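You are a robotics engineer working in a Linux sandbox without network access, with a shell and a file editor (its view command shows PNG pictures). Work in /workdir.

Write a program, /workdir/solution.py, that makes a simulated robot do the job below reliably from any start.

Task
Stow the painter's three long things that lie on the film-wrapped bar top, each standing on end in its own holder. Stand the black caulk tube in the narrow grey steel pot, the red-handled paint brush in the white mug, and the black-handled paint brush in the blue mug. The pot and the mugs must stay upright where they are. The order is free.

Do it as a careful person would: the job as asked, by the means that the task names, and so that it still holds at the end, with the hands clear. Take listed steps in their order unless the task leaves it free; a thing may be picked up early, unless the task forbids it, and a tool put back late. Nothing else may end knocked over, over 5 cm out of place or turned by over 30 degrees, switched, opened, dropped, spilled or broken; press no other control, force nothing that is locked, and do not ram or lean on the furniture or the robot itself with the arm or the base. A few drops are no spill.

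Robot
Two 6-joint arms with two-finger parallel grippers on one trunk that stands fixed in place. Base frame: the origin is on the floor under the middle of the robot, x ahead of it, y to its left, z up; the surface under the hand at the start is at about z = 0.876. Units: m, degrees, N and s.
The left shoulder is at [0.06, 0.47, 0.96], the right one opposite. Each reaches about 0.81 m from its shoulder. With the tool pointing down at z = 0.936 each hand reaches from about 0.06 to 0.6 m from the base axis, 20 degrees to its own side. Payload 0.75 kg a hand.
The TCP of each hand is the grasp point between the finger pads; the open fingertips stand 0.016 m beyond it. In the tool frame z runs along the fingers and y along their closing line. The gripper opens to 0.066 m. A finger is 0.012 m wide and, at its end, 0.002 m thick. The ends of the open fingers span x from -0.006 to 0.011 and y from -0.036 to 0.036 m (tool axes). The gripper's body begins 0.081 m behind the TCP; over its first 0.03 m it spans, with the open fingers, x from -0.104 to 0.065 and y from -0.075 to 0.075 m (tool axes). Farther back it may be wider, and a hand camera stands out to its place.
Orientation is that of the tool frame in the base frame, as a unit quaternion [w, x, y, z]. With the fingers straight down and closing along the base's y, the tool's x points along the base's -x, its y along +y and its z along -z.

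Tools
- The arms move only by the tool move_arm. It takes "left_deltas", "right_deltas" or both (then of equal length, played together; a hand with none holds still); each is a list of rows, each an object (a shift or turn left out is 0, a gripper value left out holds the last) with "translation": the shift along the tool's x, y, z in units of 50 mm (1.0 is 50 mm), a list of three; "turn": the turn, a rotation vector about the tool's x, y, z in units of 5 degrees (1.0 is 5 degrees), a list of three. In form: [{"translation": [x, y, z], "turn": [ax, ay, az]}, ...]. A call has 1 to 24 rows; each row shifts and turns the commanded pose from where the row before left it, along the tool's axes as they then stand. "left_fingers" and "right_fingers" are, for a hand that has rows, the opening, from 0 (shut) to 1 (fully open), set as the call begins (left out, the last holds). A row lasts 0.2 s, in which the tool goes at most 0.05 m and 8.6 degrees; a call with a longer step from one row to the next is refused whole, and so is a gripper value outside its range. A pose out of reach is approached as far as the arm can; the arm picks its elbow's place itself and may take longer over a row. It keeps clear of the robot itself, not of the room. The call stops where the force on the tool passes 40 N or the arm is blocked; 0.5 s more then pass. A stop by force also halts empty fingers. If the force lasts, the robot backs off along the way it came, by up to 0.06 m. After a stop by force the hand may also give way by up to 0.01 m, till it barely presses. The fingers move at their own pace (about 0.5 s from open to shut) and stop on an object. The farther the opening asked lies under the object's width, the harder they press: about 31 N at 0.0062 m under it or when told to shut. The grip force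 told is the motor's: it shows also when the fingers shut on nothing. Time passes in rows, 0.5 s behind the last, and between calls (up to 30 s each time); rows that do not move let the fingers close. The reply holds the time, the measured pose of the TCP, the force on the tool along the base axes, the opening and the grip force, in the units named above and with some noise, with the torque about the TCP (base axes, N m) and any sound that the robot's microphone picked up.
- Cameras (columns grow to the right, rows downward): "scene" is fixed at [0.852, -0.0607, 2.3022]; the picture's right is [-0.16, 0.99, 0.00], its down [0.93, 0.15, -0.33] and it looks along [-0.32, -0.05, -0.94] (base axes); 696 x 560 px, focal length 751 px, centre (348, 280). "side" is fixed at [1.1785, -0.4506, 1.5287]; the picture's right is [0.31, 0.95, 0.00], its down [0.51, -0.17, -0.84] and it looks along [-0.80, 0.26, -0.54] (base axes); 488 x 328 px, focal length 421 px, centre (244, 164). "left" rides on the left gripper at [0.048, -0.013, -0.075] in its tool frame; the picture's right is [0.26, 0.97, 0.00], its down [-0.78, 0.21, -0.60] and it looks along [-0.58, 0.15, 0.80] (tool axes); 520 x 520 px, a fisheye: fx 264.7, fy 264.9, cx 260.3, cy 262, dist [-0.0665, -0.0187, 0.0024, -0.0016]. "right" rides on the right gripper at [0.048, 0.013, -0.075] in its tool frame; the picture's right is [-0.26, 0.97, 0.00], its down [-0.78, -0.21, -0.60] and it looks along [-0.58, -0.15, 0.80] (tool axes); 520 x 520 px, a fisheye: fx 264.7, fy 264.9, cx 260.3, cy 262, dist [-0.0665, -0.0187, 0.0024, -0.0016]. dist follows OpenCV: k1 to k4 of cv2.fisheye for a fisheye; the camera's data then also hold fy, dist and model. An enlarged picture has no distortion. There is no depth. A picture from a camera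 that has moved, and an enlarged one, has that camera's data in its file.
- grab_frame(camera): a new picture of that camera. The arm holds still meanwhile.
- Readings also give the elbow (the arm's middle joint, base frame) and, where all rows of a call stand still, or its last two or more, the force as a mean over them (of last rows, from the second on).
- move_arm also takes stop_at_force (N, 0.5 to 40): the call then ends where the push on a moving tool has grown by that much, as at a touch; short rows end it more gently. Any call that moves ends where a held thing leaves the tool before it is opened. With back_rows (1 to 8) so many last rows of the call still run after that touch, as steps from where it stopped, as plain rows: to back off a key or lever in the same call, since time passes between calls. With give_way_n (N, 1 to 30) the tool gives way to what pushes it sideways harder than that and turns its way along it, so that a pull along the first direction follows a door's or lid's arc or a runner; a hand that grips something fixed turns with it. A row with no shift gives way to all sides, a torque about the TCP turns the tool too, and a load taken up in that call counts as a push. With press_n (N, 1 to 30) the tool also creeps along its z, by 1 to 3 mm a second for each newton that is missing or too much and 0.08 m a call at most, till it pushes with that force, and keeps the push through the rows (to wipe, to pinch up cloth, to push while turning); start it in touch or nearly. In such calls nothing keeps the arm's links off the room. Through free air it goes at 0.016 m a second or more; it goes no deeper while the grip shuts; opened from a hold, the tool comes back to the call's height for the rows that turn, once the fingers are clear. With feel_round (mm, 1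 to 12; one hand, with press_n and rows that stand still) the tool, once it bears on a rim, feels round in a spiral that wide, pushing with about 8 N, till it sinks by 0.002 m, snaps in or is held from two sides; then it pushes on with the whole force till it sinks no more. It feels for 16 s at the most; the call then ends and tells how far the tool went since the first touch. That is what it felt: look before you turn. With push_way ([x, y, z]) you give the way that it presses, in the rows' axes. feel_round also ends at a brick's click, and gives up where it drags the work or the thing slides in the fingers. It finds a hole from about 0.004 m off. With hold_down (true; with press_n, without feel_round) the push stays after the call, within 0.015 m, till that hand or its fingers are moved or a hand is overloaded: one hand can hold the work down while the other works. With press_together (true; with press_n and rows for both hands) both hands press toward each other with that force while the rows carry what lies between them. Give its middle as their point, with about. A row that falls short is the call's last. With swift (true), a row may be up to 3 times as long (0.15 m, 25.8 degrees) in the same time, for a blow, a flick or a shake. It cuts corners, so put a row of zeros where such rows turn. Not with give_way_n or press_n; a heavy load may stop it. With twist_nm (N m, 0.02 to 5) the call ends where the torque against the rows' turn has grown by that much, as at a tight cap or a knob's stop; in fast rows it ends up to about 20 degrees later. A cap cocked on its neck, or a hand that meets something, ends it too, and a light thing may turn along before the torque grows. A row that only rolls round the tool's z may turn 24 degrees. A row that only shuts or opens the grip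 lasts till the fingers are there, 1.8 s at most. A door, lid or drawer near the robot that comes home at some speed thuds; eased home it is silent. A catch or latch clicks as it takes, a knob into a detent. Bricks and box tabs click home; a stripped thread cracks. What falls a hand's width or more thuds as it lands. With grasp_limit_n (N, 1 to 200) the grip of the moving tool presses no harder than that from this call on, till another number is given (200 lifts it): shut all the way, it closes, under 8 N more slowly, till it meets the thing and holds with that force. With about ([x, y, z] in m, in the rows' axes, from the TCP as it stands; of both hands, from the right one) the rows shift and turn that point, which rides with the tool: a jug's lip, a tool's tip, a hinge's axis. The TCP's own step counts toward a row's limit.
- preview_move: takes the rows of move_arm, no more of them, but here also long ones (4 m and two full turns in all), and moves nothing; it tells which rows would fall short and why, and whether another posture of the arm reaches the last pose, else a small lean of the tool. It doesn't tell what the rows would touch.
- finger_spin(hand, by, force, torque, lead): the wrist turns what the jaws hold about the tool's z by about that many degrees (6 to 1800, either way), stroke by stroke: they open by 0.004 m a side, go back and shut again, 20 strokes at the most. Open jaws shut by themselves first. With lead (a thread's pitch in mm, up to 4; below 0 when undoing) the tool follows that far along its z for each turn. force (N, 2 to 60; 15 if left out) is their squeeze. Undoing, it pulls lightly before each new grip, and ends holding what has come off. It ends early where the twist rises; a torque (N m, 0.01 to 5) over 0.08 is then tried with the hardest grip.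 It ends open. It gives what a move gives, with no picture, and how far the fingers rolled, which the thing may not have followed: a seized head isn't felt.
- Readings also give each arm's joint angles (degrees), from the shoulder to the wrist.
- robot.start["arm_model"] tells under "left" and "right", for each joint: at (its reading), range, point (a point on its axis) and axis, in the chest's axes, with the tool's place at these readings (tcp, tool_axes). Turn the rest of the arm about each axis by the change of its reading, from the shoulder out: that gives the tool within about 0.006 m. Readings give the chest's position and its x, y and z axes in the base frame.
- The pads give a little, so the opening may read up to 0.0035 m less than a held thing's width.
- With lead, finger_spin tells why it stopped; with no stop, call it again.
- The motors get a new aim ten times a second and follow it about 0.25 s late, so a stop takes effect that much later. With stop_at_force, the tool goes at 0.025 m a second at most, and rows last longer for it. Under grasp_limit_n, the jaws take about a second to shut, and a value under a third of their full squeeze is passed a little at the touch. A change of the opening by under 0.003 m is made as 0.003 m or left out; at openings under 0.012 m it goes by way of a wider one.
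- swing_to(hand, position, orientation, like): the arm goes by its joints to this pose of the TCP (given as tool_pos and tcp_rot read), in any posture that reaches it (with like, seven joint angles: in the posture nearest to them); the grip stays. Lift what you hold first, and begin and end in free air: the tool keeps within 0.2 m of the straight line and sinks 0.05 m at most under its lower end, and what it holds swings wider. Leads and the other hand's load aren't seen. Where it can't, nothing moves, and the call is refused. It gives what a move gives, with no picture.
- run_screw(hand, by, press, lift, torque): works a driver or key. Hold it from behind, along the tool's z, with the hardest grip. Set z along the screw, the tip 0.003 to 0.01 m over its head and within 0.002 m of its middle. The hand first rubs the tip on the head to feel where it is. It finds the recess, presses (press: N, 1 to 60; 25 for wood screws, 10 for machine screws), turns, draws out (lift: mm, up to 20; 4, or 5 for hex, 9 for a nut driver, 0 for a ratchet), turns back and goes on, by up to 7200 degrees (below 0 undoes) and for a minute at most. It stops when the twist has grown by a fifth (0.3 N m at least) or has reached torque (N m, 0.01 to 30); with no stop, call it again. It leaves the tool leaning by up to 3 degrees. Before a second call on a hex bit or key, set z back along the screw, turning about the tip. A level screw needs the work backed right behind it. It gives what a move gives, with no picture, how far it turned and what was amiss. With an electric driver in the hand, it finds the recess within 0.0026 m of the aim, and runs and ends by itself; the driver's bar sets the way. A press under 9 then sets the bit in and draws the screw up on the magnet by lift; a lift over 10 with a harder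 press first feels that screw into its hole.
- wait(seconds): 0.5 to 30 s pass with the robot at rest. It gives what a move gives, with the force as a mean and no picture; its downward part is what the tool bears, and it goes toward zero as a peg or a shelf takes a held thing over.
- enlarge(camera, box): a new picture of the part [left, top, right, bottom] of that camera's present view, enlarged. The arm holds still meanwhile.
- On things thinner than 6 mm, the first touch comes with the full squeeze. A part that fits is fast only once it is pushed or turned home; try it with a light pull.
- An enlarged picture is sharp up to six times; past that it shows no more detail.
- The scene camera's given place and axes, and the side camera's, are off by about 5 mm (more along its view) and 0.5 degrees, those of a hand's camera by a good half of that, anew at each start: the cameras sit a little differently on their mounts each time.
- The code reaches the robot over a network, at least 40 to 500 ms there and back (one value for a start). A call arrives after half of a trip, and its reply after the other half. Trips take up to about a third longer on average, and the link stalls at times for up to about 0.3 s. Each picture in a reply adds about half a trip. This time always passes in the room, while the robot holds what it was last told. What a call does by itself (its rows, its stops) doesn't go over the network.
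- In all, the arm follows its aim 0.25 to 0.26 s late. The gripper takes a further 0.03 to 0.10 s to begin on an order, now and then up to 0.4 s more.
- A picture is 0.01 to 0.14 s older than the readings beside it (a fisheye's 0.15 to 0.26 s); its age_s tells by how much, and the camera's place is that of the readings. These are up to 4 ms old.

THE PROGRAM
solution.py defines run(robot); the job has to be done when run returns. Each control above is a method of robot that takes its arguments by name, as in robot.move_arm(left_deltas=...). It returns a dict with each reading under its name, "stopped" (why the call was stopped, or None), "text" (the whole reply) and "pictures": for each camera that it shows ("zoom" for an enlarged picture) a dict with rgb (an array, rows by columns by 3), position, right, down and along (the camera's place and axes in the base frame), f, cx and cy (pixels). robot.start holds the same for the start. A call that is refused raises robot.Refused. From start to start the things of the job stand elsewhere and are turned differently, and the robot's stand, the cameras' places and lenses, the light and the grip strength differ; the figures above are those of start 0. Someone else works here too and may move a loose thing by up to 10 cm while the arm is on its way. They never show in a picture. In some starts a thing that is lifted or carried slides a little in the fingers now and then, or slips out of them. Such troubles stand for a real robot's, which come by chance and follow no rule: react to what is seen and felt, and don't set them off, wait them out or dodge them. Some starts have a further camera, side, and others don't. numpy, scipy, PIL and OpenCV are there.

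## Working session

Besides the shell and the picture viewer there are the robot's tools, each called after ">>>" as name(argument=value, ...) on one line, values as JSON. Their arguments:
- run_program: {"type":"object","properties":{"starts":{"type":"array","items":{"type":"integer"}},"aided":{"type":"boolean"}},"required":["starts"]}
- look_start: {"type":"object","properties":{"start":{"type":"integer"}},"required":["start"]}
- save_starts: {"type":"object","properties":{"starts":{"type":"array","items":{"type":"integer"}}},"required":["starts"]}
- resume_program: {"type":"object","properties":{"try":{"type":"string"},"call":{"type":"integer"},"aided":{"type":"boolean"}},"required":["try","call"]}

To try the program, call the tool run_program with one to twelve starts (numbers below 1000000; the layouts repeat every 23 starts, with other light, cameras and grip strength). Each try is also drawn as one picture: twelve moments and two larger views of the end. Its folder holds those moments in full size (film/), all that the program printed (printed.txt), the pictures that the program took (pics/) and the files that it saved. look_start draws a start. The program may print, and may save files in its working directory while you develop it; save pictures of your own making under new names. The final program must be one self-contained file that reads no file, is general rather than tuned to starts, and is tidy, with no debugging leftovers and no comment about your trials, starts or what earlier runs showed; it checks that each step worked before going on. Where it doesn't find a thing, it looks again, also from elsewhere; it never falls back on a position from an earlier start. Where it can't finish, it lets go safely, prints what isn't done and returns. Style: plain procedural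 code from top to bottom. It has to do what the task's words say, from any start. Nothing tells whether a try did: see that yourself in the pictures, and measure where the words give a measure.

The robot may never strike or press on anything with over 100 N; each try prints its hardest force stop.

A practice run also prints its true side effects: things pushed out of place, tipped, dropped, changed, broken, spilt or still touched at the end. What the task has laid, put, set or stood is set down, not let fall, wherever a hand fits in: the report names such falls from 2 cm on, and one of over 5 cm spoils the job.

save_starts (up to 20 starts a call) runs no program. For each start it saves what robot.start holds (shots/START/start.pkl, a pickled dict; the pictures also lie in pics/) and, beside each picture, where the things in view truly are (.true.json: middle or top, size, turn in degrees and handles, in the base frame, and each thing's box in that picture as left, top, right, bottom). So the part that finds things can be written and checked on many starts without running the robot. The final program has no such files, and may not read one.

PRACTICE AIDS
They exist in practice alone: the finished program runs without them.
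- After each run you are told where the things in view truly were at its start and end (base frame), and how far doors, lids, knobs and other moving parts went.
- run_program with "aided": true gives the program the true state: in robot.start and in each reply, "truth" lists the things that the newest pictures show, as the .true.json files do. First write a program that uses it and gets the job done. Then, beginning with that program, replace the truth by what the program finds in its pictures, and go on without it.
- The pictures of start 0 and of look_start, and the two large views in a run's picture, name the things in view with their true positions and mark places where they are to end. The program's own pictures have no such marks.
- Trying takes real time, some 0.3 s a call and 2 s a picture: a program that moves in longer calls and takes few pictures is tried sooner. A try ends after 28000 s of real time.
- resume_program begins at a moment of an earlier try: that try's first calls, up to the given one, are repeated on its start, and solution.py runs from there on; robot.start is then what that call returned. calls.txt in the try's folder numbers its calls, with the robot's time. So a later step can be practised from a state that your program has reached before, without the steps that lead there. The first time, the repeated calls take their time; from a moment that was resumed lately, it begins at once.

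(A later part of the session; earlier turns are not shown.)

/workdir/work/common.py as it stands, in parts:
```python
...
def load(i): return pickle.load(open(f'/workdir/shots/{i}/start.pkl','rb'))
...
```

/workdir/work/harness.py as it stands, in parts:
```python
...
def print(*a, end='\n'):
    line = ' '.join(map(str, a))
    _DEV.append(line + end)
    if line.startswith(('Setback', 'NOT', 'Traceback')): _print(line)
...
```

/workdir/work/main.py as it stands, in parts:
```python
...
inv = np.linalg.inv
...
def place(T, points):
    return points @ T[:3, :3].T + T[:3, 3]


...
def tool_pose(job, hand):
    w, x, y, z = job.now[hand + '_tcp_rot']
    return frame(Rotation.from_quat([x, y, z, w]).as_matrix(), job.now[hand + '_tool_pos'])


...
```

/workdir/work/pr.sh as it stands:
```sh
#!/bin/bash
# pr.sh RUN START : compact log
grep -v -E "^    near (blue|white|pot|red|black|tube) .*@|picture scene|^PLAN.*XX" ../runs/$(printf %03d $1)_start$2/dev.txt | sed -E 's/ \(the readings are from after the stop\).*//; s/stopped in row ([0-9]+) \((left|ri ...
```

View /workdir/work/a.png

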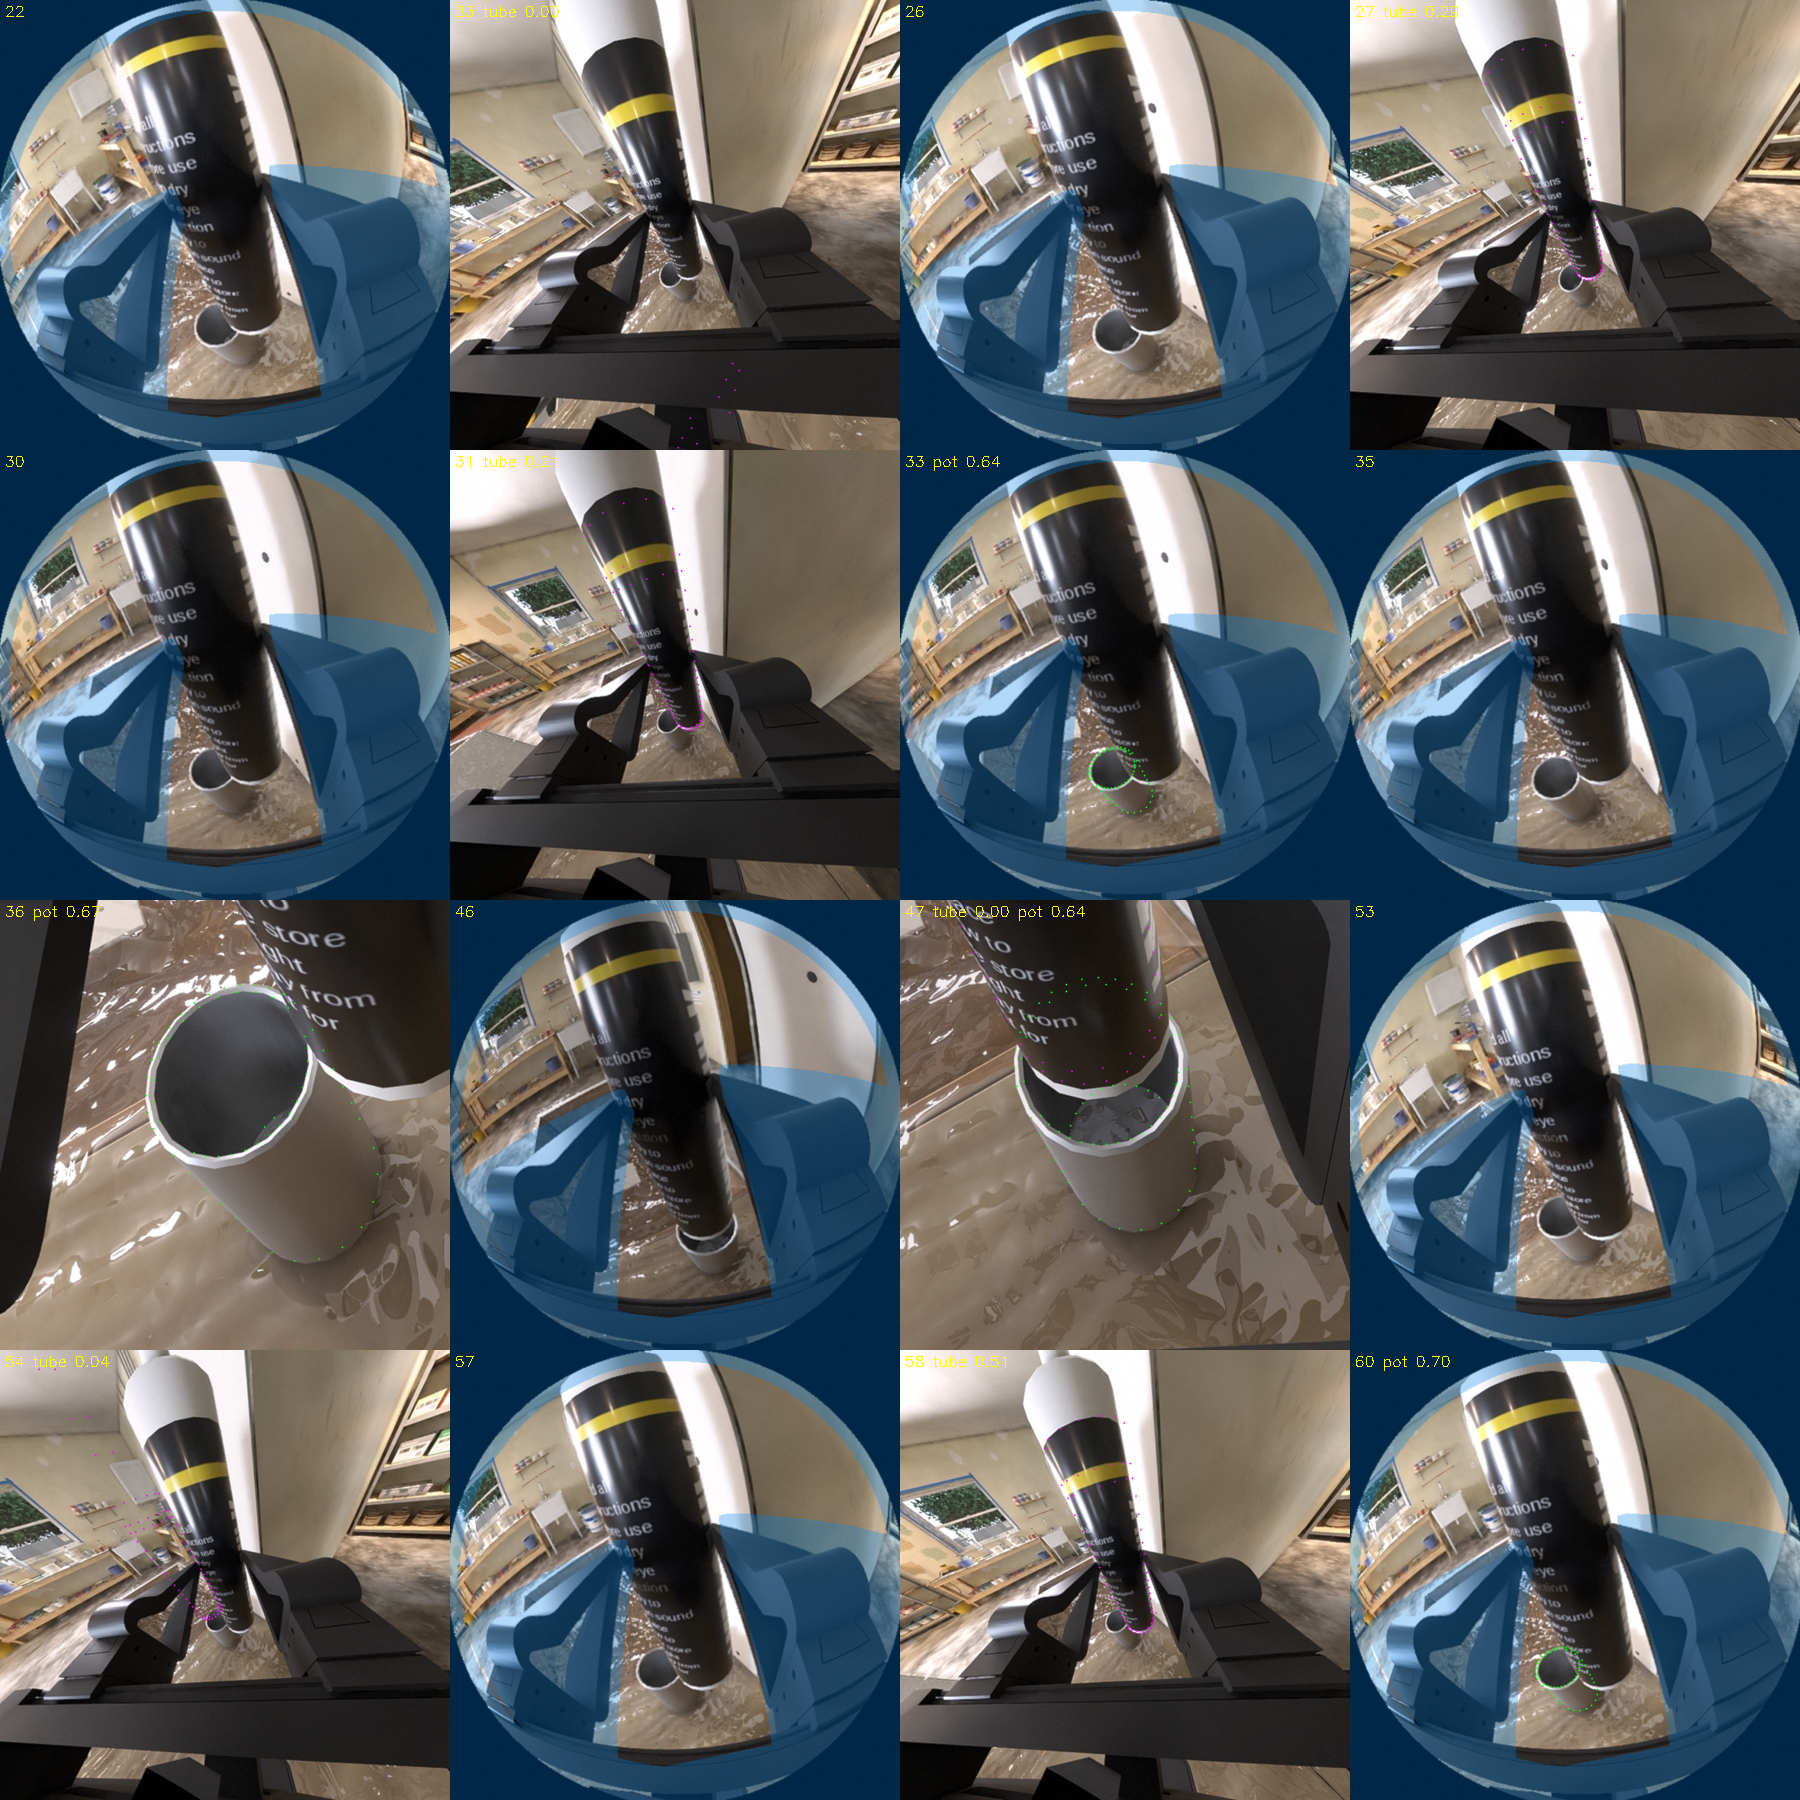

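```bash
cd /workdir/work; cat > u3.py <<'E'
import pickle,numpy as np,glob,sys
from main import *
names={'latex caulk tube':'tube','sash brush':'red','paint brush':'black'}
tot={'tube':0,'red':0,'black':0}
for d in sorted(glob.glob('/workdir/runs/02[1578]_start*/log.pkl')+glob.glob('/workdir/runs/018_start*/log.pkl')+glob.glob('/workdir/runs/029_start*/log.pkl')):
    L=[e for e in pickle.load(open(d,'rb')) if e[0]=='call']; now={}; held=None; out=[]
    for e in L:
        now={**now,**e[4]}
        if e[2]!='move_arm': continue
        T={names[t['name']]:t for t in e[4].get('truth') or [] if t['name'] in names and 'centre' in t}
        h='left' if 'left_deltas' in e[3] else 'right'; tool=tool_pose(SimpleNamespace(now=now),h)
        if e[3].get(h+'_fingers')==0:
            if not T: continue
            k=min(T,key=lambda k:np.linalg.norm(T[k]['centre']-tool[:3,3])); held=(k,h); rel=place(inv(tool),np.array(T[k]['centre'])); t0=now['time_s']; n0=e[1]; tot[k]+=1; continue
        if h+'_fingers' in e[3]: held=None
        if held and held[1]==h:
            k=held[0]
            if now[h+'_width']<0.006: out.append('%s DROP +%d t%.0f z%.0f toolz %.1f'%(k,e[1]-n0,now['time_s']-t0,tool[2,3]*1000,tool[2,2])); held=None; continue
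            if k in T:
                r=place(inv(tool),np.array(T[k]['centre']))
                if np.linalg.norm((r-rel)[[0,2]])>(0.006 if len(e[3][h+'_deltas'])<9 else 0.011): out.append('%s +%d t%.0f dx%.0f dz%.0f'%(k,e[1]-n0,now['time_s']-t0,*(r-rel)[[0,2]]*1000))
                rel=r
    if out: print(d.split('/')[3],' | '.join(out)[:330])
print(tot)
E
python3 u3.py
```

```text
018_start101 black +4 t10 dx-11 dz3
018_start102 black DROP +1 t3 z938 toolz -1.0
018_start103 black +4 t10 dx-17 dz1 | black +5 t14 dx25 dz-4 | black +29 t56 dx-24 dz3 | black +30 t58 dx9 dz4 | black +5 t12 dx12 dz-2 | black +11 t18 dx6 dz-3 | black +12 t20 dx-17 dz9 | black +15 t21 dx11 dz-5 | black +40 t63 dx-25 dz8 | red +5 t12 dx14 dz-0 | black +4 t10 dx12 dz-11 | black +5 t12 dx8 dz-2
021_start112 tube DROP +4 t8 z1042 toolz -1.0 | tube +9 t17 dx-5 dz-4 | tube +42 t50 dx-6 dz-5 | black +1 t2 dx0 dz12 | black DROP +2 t5 z969 toolz -1.0 | red DROP +1 t3 z930 toolz -1.0 | red DROP +1 t3 z933 toolz -1.0 | red +4 t11 dx-4 dz12
021_start21 tube +4 t10 dx8 dz-14 | black DROP +1 t3 z945 toolz -1.0 | red DROP +4 t7 z1057 toolz -0.9
021_start22 tube +40 t43 dx-6 dz1
021_start3 tube DROP +2 t5 z961 toolz -1.0 | tube +4 t11 dx-6 dz10 | black +4 t12 dx-15 dz-7 | black +5 t15 dx15 dz-1 | red DROP +2 t5 z963 toolz -1.0 | red +5 t14 dx6 dz0
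021_start5 tube +4 t10 dx5 dz-11 | black +5 t14 dx15 dz1
025_start108 red DROP +4 t8 z1035 toolz -0.9
025_start112 tube DROP +2 t4 z979 toolz -1.0 | red DROP +1 t3 z937 toolz -1.0 | red +4 t10 dx-1 dz11
025_start113 tube +4 t10 dx3 dz-17 | black DROP +1 t3 z947 toolz -1.0 | black DROP +2 t4 z967 toolz -1.0 | black +3 t10 dx12 dz9 | black +8 t17 dx-2 dz-11 | red +4 t10 dx14 dz-2 | black DROP +4 t7 z986 toolz -1.0
025_start114 black DROP +4 t7 z985 toolz -0.9
025_start116 black +4 t11 dx13 dz9 | red +4 t12 dx16 dz5 | red +9 t20 dx6 dz-6
025_start118 tube +4 t10 dx-6 dz10 | black +4 t10 dx-15 dz-7 | black +5 t13 dx16 dz-1 | red +4 t10 dx-9 dz-7 | red +5 t12 dx9 dz1
025_start119 black +5 t13 dx-13 dz-1
025_start21 tube +4 t10 dx7 dz-16 | black +4 t10 dx13 dz7 | red +4 t10 dx14 dz-1
027_start200 red +5 t17 dx-12 dz-1
028_start154 tube DROP +4 t8 z1058 toolz -0.9
028_start156 tube +1 t3 dx2 dz20 | tube +25 t38 dx-7 dz1 | tube DROP +72 t102 z1083 toolz -0.7 | tube +54 t79 dx-8 dz3 | tube +55 t80 dx8 dz-2
028_start200 tube DROP +4 t9 z1047 toolz -1.0
{'tube': 48, 'red': 33, 'black': 44}
```

```bash
cd /workdir/work; ./pr.sh 28 179 | grep -v picture | sed -n '8,60p' | cut -c1-150; python3 u2.py v 28:179 | head -52
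```

```text
PLAN tube cost 1.15 right tilt 15 at 0.118 way 1
    near tube 0.63 [491.,-116.,903.] ax[0.052,-0.997,-0.051]
    near tube 0.66 [492.,-117.,904.] ax[0.045,-0.998,-0.045]
    near tube 0.64 [491.,-117.,900.] ax[0.046,-0.998,-0.04]
    offset [3.4,0.,0.]
    CREEP short -1.7 Fz 7 z 899.7
    EASE z 899.7 Fz 7
  #19 t33 right rows 4 {'right_fingers': 0} pos [491.9,-117.4,899.4] F [-1.,-1.,7.] w 0.0431  
    ring 0.85    foot 0.52    held tube True 0.36/0.29 tcp in thing [-7.8,1.3,124.7] tilt 17.9 side -0.2 foot [576.9,-327.7,1024.5] ax [-0.046,0.034,0
    near pot 0.82 [640.,-306.,967.] ax[0.048,0.015,0.999]
    near pot 0.84 [641.,-306.,963.] ax[0.048,0.024,0.999]
  #32 t53 right rows 3 {} pos [658.2,-306.1,1110.1] F [-30.,-19.,-14.] w 0.0427 STOP r3 40 N
    CREEP short -7.1 Fz -14 z 1110.1
    in_place (0.09799999999999999, 0.2) True n 17 median 0.64 mm
    SIGHT 0.73 holder [642.,-303.,969.] ax[0.049,0.023,0.999] moved [0.3,3.,0.9] foot in holder [-0.3,-1.7,117.] ax [0.04,0.012,0.999]
    in_place (-0.001, 0.011) True n 15 median 0.45 mm
  #35 t55 right rows 3 {} pos [658.2,-303.,1078.4] F [-30.,-20.,-13.] w 0.0427 STOP r3 40 N
    CREEP short -51.9 Fz -2 z 1053.3
    in_place (0.09799999999999999, 0.2) True n 16 median 0.15 mm
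    SIGHT 0.58 holder [643.,-301.,970.] ax[0.046,0.03,0.998] moved [-1.7,0.1,0.8] foot in holder [1.3,-0.1,59.3] ax [0.036,0.007,0.999]
    in_place (-0.001, 0.011) False n 5 median 2.82 mm
    CREEP short -4.4 Fz -15 z 1138.2
Setback: the caulk tube did not go into the steel pot.
    ring 0.83    foot 0.60    held tube True 0.32/0.26 tcp in thing [-8.1,1.7,124.6] tilt 18.0 side -0.2 foot [579.5,-332.9,1026.2] ax [0.003,-0.002,1
    near pot 0.82 [641.,-305.,966.] ax[0.059,0.019,0.998]
    near pot 0.80 [642.,-304.,962.] ax[0.049,0.026,0.998]
  #56 t78 right rows 3 {} pos [658.5,-303.8,1112.7] F [-29.,-20.,-14.] w 0.0427 STOP r3 40 N
    CREEP short -3.5 Fz -14 z 1112.7
    in_place (0.09799999999999999, 0.2) True n 17 median 0.54 mm
    SIGHT 0.71 holder [643.,-303.,968.] ax[0.049,0.027,0.998] moved [-0.6,0.9,0.8] foot in holder [-0.7,0.1,120.7] ax [0.035,0.012,0.999]
    in_place (-0.001, 0.011) True n 14 median 0.40 mm
    CREEP short -14.4 Fz 0 z 1089.9
    in_place (0.09799999999999999, 0.2) True n 17 median 0.38 mm
    SIGHT 0.69 holder [643.,-303.,968.] ax[0.048,0.026,0.998] moved [-0.5,-0.7,0.6] foot in holder [-0.6,0.7,97.2] ax [0.009,-0.001,1.]
    in_place (-0.001, 0.011) True n 11 median 0.80 mm
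    CREEP short -1.8 Fz -0 z 1076.0
    in_place (0.09799999999999999, 0.2) True n 19 median 0.27 mm
    SIGHT 0.57 holder [643.,-302.,968.] ax[0.045,0.034,0.998] moved [-1.3,-0.1,0.] foot in holder [1.2,0.4,83.4] ax [-0.001,-0.012,1.]
    CREEP short 1.5 Fz 2 z 1044.2
    in_place (0.09799999999999999, 0.2) True n 17 median 0.38 mm
    SIGHT 0.46 holder [645.,-302.,968.] ax[0.044,0.033,0.998] moved [0.9,-0.9,0.1] foot in holder [-1.1,1.8,51.4] ax [-0.006,-0.008,1.]
    CREEP short 36.0 Fz 15 z 997.9
    EASE z 998.0 Fz 1
  #91 t110 right rows 4 {'right_fingers': 1} pos [651.1,-303.2,994.9] F [-1.,-2.,2.] w 0.0656  
    near pot 0.52 [643.,-300.,974.] ax[0.036,0.04,0.999]
    STAND tube thing 0.70 foot [3.7,0.5,-0.5] lean 1
Done: the caulk tube in the steel pot.
NOT done: the black-handled brush in the blue mug.
NOT done: the red-handled brush in the white mug.
END latex caulk tube [0.646, -0.295, 1.02] tilt 0 [0.88, 1.16]
END sash brush [0.441, 0.25, 0.895] tilt 0 [0.886, 0.903]
END paint brush [0.439, 0.17, 0.895] tilt 0 [0.886, 0.903]
END stirrer pot [0.644, -0.294, 0.926] tilt 0 [0.876, 0.976]
28:179 [3, 2, 7, 5, 2, 3, 7, 14] max aside [np.float64(1.3), np.float64(0.4), np.float64(5.6), np.float64(2.0), np.float64(1.0), np.float64(1.8), np.float64(1.9), np.float64(4.7)]
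  #30 cmd [66.6 22.8 -0. ] got [69.  23.5  1.9] miss [-2.4 -0.7] rot 0.7 F [-23. -15. -13.] z 1026 [  32.7   49.    21.1  -68.1   84.8 -116.1]
  #31 cmd [-2.4 -0.7 -8. ] got [ -1.7  -0.3 -16.3] miss [-0.7 -0.4] rot 1.0 F [17. 12.  2.] z 1010 [  32.6   48.5   24.7  -68.1   84.8 -113.6]
  #32 cmd [-0.7 -0.4 -8. ] got [ -1.7   0.4 -24.1] miss [ 1.  -0.8] rot 2.5 F [-30. -19. -14.] z 986 [  32.6   47.1   31.8  -68.    83.2 -109.7]

  #35 cmd [ 0.3  1.7 -4.8] got [ -1.1   2.8 -31.6] miss [ 1.4 -1. ] rot 3.0 F [-30. -20. -13.] z 955 [  32.8   46.5   38.9  -68.6   81.3 -104.1]
  #36 cmd [ 1.4 -1.   0. ] got [  1.2  -1.4 -25.4] miss [0.2 0.3] rot 2.1 F [32. 20. -2.] z 929 [ 32.8  45.3  46.3 -70.2  78.8 -97.4]

  #39 cmd [ 0.3  0.3 12. ] got [ 0.4  0.6 13.7] miss [-0.1 -0.2] rot 0.2 F [31. 20. -2.] z 943 [ 32.9  43.   48.2 -70.8  78.1 -95.8]
  #40 cmd [-0.1 -0.2 12. ] got [-0.1 -1.4  7.6] miss [0.1 1.1] rot 0.6 F [ -3.  -3. -14.] z 951 [ 32.9  42.9  47.1 -70.8  78.3 -97.6]
  #41 cmd [ 0.1  1.1 12. ] got [-0.6 -0.1 13.6] miss [0.7 1.2] rot 0.4 F [ -3.  -2. -14.] z 964 [ 32.9  42.3  45.5 -70.4  78.9 -99.3]
  #42 cmd [ 0.7  1.2 12. ] got [ 0.7  1.  23. ] miss [-0.   0.2] rot 1.3 F [-13. -11. -14.] z 987 [  32.9   42.4   40.9  -69.7   80.6 -102. ]
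  #43 cmd [-0.   0.2 12. ] got [-0.5 -0.7 26.4] miss [0.5 0.8] rot 1.6 F [-30. -20. -15.] z 1014 [  32.9   42.6   35.7  -69.2   81.7 -106.6]
  #45 cmd [-61.5 -29.3  11.8] got [-60.1 -23.9  -3. ] miss [-1.5 -5.4] rot 1.5 F [21. 15.  1.] z 1011 [ 34.1  21.9  71.5 -71.8  74.4 -93. ]
  #46 cmd [-1.1 -5.4 14.8] got [-2.9 -6.1 15.6] miss [1.8 0.7] rot 0.4 F [20. 15.  1.] z 1026 [ 33.6  19.6  72.2 -71.6  74.1 -93.2]

  #52 cmd [65.2 30.   0. ] got [63.3 29.8 15.9] miss [1.9 0.2] rot 1.6 F [-30. -19. -17.] z 1042 [  32.4   40.4   34.1  -66.9   79.  -112.3]
  #53 cmd [ 1.9  0.2 -8. ] got [ 1.7 -0.6 -8. ] miss [0.1 0.8] rot 0.2 F [-29. -19. -17.] z 1034 [  32.4   43.4   29.8  -66.8   80.6 -114.6]
  #54 cmd [ 0.1  0.8 -8. ] got [-0.1  1.3 -5.3] miss [ 0.2 -0.5] rot 0.6 F [11.  8.  5.] z 1029 [  32.4   43.5   30.6  -66.8   80.7 -113.4]
  #55 cmd [ 0.2 -0.5 -8. ] got [  1.    1.3 -26.6] miss [-0.8 -1.8] rot 1.6 F [27. 18.  4.] z 1002 [  32.4   43.2   36.   -67.    78.9 -110.3]
  #56 cmd [-0.8 -1.8 -8. ] got [ -2.5  -1.  -13.4] miss [ 1.7 -0.8] rot 2.1 F [-29. -20. -14.] z 989 [  32.4   42.    40.6  -67.4   77.7 -107.7]

  #59 cmd [ 0.7 -0.1 -4.8] got [  3.1   0.5 -19.5] miss [-2.4 -0.6] rot 1.2 F [30. 18.  5.] z 969 [  32.5   41.7   45.2  -69.2   76.2 -102.5]
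  #60 cmd [-2.4 -0.6 -0. ] got [-3.4 -0.6 -3.7] miss [ 1. -0.] rot 0.6 F [26. 17.  0.] z 966 [ 32.5  39.8  49.5 -69.6  75.1 -99.5]

  #63 cmd [ 0.6 -0.7 -4.8] got [-0.7 -0.6 -9.9] miss [ 1.3 -0.1] rot 0.9 F [30. 20.  0.] z 956 [ 32.5  39.2  52.5 -70.4  73.6 -97.7]
  #64 cmd [ 1.3 -0.1 -4.4] got [ 2.8  0.8 -0.3] miss [-1.5 -0.9] rot 0.5 F [26. 16. -0.] z 955 [ 32.5  39.1  52.9 -70.9  73.5 -96. ]
  #65 cmd [-1.5 -0.9 -4.1] got [-1.5 -0.6 -3.9] miss [ 0.  -0.2] rot 0.4 F [25. 16. -0.] z 952 [ 32.5  39.1  53.6 -71.   73.5 -95.5]

  #68 cmd [-1.2 -0.4 -8. ] got [-2.4 -2.2 -8.9] miss [1.2 1.8] rot 0.5 F [26. 17. -2.] z 943 [ 32.5  39.   55.6 -71.6  73.1 -94.5]
  #69 cmd [ 1.2  1.8 -8. ] got [ 2.2  1.4 -2.6] miss [-0.9  0.4] rot 0.5 F [22. 14. -2.] z 940 [ 32.7  39.   56.5 -72.5  72.7 -92.8]
  #70 cmd [-0.9  0.4 -8. ] got [ 0.8  1.4 -1.9] miss [-1.7 -0.9] rot 1.0 F [16. 10. -1.] z 938 [ 32.7  38.9  56.9 -72.7  72.4 -91.8]
  #71 cmd [-1.7 -0.9 -8. ] got [-1.3 -1.3 -1.6] miss [-0.4  0.3] rot 0.6 F [ 3.  1. -2.] z 937 [ 32.7  38.9  57.2 -72.7  72.6 -91.8]
  #72 cmd [-0.4  0.3 -8. ] got [-1.1  0.2 -4.9] miss [0.7 0.1] rot 0.3 F [-4. -3. -3.] z 932 [ 32.7  38.9  58.  -72.7  72.2 -91.4]
  #73 cmd [ 0.7  0.1 -8. ] got [ 0.3  0.7 -6.1] miss [ 0.4 -0.6] rot 0.2 F [-5. -3. -1.] z 926 [ 32.7  39.5  58.  -72.7  72.2 -90.9]
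  #74 cmd [ 0.4 -0.6 -8. ] got [ 0.3  0.4 -5.8] miss [ 0.1 -1. ] rot 0.6 F [4. 5. 2.] z 920 [ 32.7  39.6  58.9 -73.   71.9 -89.5]

  #77 cmd [  1.1  -1.8 -12. ] got [  1.1  -1.1 -12.4] miss [ 0.  -0.6] rot 0.5 F [4. 5. 2.] z 907 [ 32.6  40.4  59.9 -73.6  71.  -88.7]
  #78 cmd [  0.   -0.6 -12. ] got [  1.1  -0.9 -12.1] miss [-1.1  0.3] rot 0.2 F [5. 4. 1.] z 895 [ 32.5  41.3  60.8 -74.3  70.7 -86.6]
  #79 cmd [ -1.1   0.3 -12. ] got [ -1.   -0.8 -11.7] miss [-0.1  1.1] rot 0.2 F [4. 3. 2.] z 884 [ 32.5  41.6  62.4 -74.8  70.4 -84.5]
  #80 cmd [ -0.1   1.1 -12. ] got [ 0.6 -0.2 -9.9] miss [-0.7  1.3] rot 0.3 F [0. 0. 3.] z 874 [ 32.5  42.5  62.9 -75.6  70.2 -83. ]
  #81 cmd [ -0.7   1.3 -12. ] got [ 2.6 -1.9 -0.1] miss [-3.3  3.1] rot 1.4 F [3. 3. 9.] z 874 [ 32.5  42.5  63.6 -77.   70.1 -81.6]
  #82 cmd [-3.3  3.1 -0. ] got [ 0.1 -0.1 -0.2] miss [-3.4  3.2] rot 1.3 F [ 8.  6. 10.] z 873 [ 32.5  42.5  63.7 -77.   70.  -81.7]
  #83 cmd [-3.4  3.2 -0. ] got [-2.2  1.8  0.3] miss [-1.2  1.5] rot 0.2 F [-2. -4.  7.] z 874 [ 32.4  42.1  63.6 -75.7  69.5 -82.6]
  #84 cmd [ -1.2   1.5 -12. ] got [ 0.6 -0.5 -0.1] miss [-1.8  2. ] rot 0.5 F [18. 10. 15.] z 873 [ 32.4  42.1  63.9 -76.1  69.4 -82.3]
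  #85 cmd [ 0.  -0.   4.8] got [-0.1  0.   0. ] miss [ 0.1 -0. ] rot 0.0 F [10.  3. 12.] z 873 [ 32.4  42.1  63.9 -76.2  69.4 -82.2]
  #86 cmd [ 0.  -0.   3.5] got [-0.1  0.1  0.1] miss [ 0.1 -0.1] rot 0.0 F [ 4. -1.  8.] z 874 [ 32.4  42.   63.9 -76.   69.4 -82.3]
  #87 cmd [0. 0. 3.] got [-0.6  0.8  0. ] miss [ 0.6 -0.8] rot 0.4 F [ 2. -3.  7.] z 874 [ 32.4  42.   63.9 -75.8  69.4 -82.5]
  #88 cmd [-0.  0.  3.] got [-0.7  0.3 -0.1] miss [ 0.7 -0.3] rot 0.2 F [ 3. -3.  6.] z 874 [ 32.4  41.9  63.8 -75.5  69.4 -82.6]
  #89 cmd [0. 0. 3.] got [-0.9  0.7  0.1] miss [ 0.9 -0.7] rot 0.4 F [-5. -7.  4.] z 874 [ 32.4  41.9  63.6 -74.9  69.4 -83.2]
  #90 cmd [ 0. -0.  3.] got [-1.1  0.7  0.2] miss [ 1.1 -0.7] rot 0.4 F [-6. -9.  1.] z 874 [ 32.4  41.9  63.4 -74.5  69.5 -83.5]
```

```bash
cd /workdir/work; ./pr.sh 28 154 | grep -v picture | sed -n '20,90p' | cut -c1-150
```

```text
PLAN tube cost 1.78 right tilt 5 at 0.118 way 1
    near tube 0.42 [557.,-298.,900.] ax[-0.197,-0.98,0.013]
    near tube 0.45 [558.,-298.,901.] ax[-0.185,-0.982,0.024]
    near tube 0.33 [562.,-299.,900.] ax[-0.026,-1.,0.017]
    offset [1.6,-1.1,0.]
    CREEP short -0.7 Fz 7 z 899.8
    EASE z 899.8 Fz 7
  #44 t78 right rows 4 {'right_fingers': 0} pos [562.7,-298.8,899.1] F [13.,3.,11.] w 0.0456  
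  #48 t85 right rows 20 {} pos [522.5,-254.4,1057.6] F [-10.,-7.,-7.] w 0.0000 stopped in row 6 (right hand): the held thing left the tool; the comman
Setback: the caulk tube slipped out of the fingers.
  #49 t88 right rows 4 {'right_fingers': 1} pos [522.6,-254.8,1057.8] F [4.,1.,4.] w 0.0659  
    bar tube 0.65 [523.,-266.,900.] ax[-0.162,-0.987,-0.01]
PLAN tube cost 0.98 right tilt 25 at 0.118 way 1
    near tube 0.35 [526.,-268.,901.] ax[-0.175,-0.984,0.015]
    near tube 0.29 [526.,-268.,901.] ax[-0.174,-0.985,0.015]
    near tube 0.30 [526.,-267.,901.] ax[-0.172,-0.985,0.014]
    offset [2.5,-1.,0.]
    CREEP short -0.4 Fz 6 z 901.7
    EASE z 901.7 Fz 6
  #68 t116 right rows 4 {'right_fingers': 0} pos [526.,-267.5,901.3] F [-5.,-2.,3.] w 0.0459  
    ring 1.00    foot 0.72    held tube True 0.40/0.35 tcp in thing [-0.1,0.6,118.9] tilt 23.7 side 0.0 foot [556.4,-407.,1026.4] ax [0.01,-0.016,1.]
    near pot 0.79 [634.,-392.,969.] ax[-0.009,-0.024,1.]
    near pot 0.78 [632.,-391.,971.] ax[-0.011,-0.009,1.]
    CREEP short -0.0 Fz 4 z 1120.2
    in_place (0.09799999999999999, 0.2) False n 18 median 2.54 mm
    SIGHT 0.72 holder [630.,-390.,971.] ax[-0.014,-0.009,1.] moved [-1.2,1.4,0.4] foot in holder [1.4,-3.2,130.6] ax [0.026,0.012,1.]
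    in_place (-0.001, 0.011) True n 16 median 0.63 mm
    CREEP short -2.6 Fz -4 z 1131.8
Setback: the caulk tube did not go into the steel pot.
    ring 0.96    foot 0.73    held tube True 0.39/0.33 tcp in thing [-0.2,0.7,121.9] tilt 24.2 side -0.2 foot [557.7,-406.5,1031.3] ax [-0.026,0.008,1
    near pot 0.77 [635.,-391.,969.] ax[-0.005,-0.009,1.]
    near pot 0.78 [632.,-391.,972.] ax[-0.012,-0.009,1.]
  #94 t148 right rows 3 {} pos [630.4,-394.1,1165.] F [2.,-0.,-1.] w 0.0459 STOP r3 40 N
  #96 t151 right rows 3 {} pos [633.4,-391.1,1126.3] F [-31.,-16.,-15.] w 0.0459 STOP r3 40 N
    CREEP short -19.3 Fz 5 z 1104.6
    in_place (0.09799999999999999, 0.2) True n 7 median 0.45 mm
    SIGHT 0.68 holder [630.,-390.,971.] ax[-0.014,-0.011,1.] moved [-1.6,1.5,0.5] foot in holder [1.6,-1.5,111.2] ax [0.001,0.004,1.]
    in_place (-0.001, 0.011) True n 11 median 1.86 mm
    CREEP short 0.0 Fz -5 z 1105.4
    in_place (0.09799999999999999, 0.2) True n 5 median 0.16 mm
    SIGHT 0.66 holder [630.,-391.,972.] ax[-0.015,-0.012,1.] moved [-0.2,-0.3,0.5] foot in holder [0.6,1.2,111.5] ax [-0.001,-0.001,1.]
    in_place (-0.001, 0.011) False n 13 median 1.76 mm
    CREEP short -6.0 Fz -16 z 1139.3
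Setback: the caulk tube did not go into the steel pot.
    ring 0.75    foot 0.70    held tube True 0.43/0.32 tcp in thing [-0.2,0.2,133.] tilt 25.7 side -0.0 foot [561.,-415.8,1015.2] ax [-0.017,0.024,1.]
    near pot 0.76 [634.,-391.,969.] ax[-0.005,-0.012,1.]
    near pot 0.78 [632.,-391.,971.] ax[-0.009,-0.006,1.]
    CREEP short -3.1 Fz 5 z 1130.6
    in_place (0.09799999999999999, 0.2) True n 15 median 0.17 mm
    SIGHT 0.74 holder [630.,-390.,970.] ax[-0.01,-0.008,1.] moved [-1.5,1.2,-0.2] foot in holder [2.,-0.9,127.9] ax [0.024,0.008,1.]
    in_place (-0.001, 0.011) True n 15 median 0.45 mm
    CREEP short -2.0 Fz 3 z 1112.6
    in_place (0.09799999999999999, 0.2) True n 17 median 0.23 mm
    SIGHT 0.68 holder [630.,-390.,970.] ax[-0.011,-0.008,1.] moved [-0.,0.1,0.6] foot in holder [1.1,0.2,109.3] ax [-0.004,0.003,1.]
    in_place (-0.001, 0.011) True n 13 median 0.55 mm
    CREEP short 6.0 Fz 2 z 1094.3
    in_place (0.09799999999999999, 0.2) True n 18 median 0.33 mm
    SIGHT 0.60 holder [628.,-389.,970.] ax[-0.013,-0.003,1.] moved [-1.2,0.6,0.] foot in holder [0.8,-0.8,91.] ax [-0.001,-0.008,1.]
    CREEP short 0.0 Fz 4 z 1053.3
    in_place (0.09799999999999999, 0.2) True n 17 median 0.19 mm
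    SIGHT 0.49 holder [628.,-390.,970.] ax[-0.015,-0.001,1.] moved [-0.1,-0.3,-0.2] foot in holder [-0.1,1.,50.2] ax [-0.003,-0.005,1.]
    CREEP short 36.8 Fz 12 z 1008.9
    EASE z 1009.0 Fz 2
  #161 t213 right rows 4 {'right_fingers': 1} pos [627.5,-391.4,1009.] F [0.,0.,-0.] w 0.0659  
    near pot 0.39 [628.,-390.,974.] ax[-0.013,0.007,1.]
    STAND tube thing 0.49 foot [-0.2,0.9,1.4] lean 1
Done: the caulk tube in the steel pot.
NOT done: the black-handled brush in the blue mug.
NOT done: the red-handled brush in the white mug.
END latex caulk tube [0.628, -0.394, 1.02] tilt 0 [0.88, 1.16]
END sash brush [0.377, 0.275, 0.886] tilt 5 [0.875, 0.897]
```

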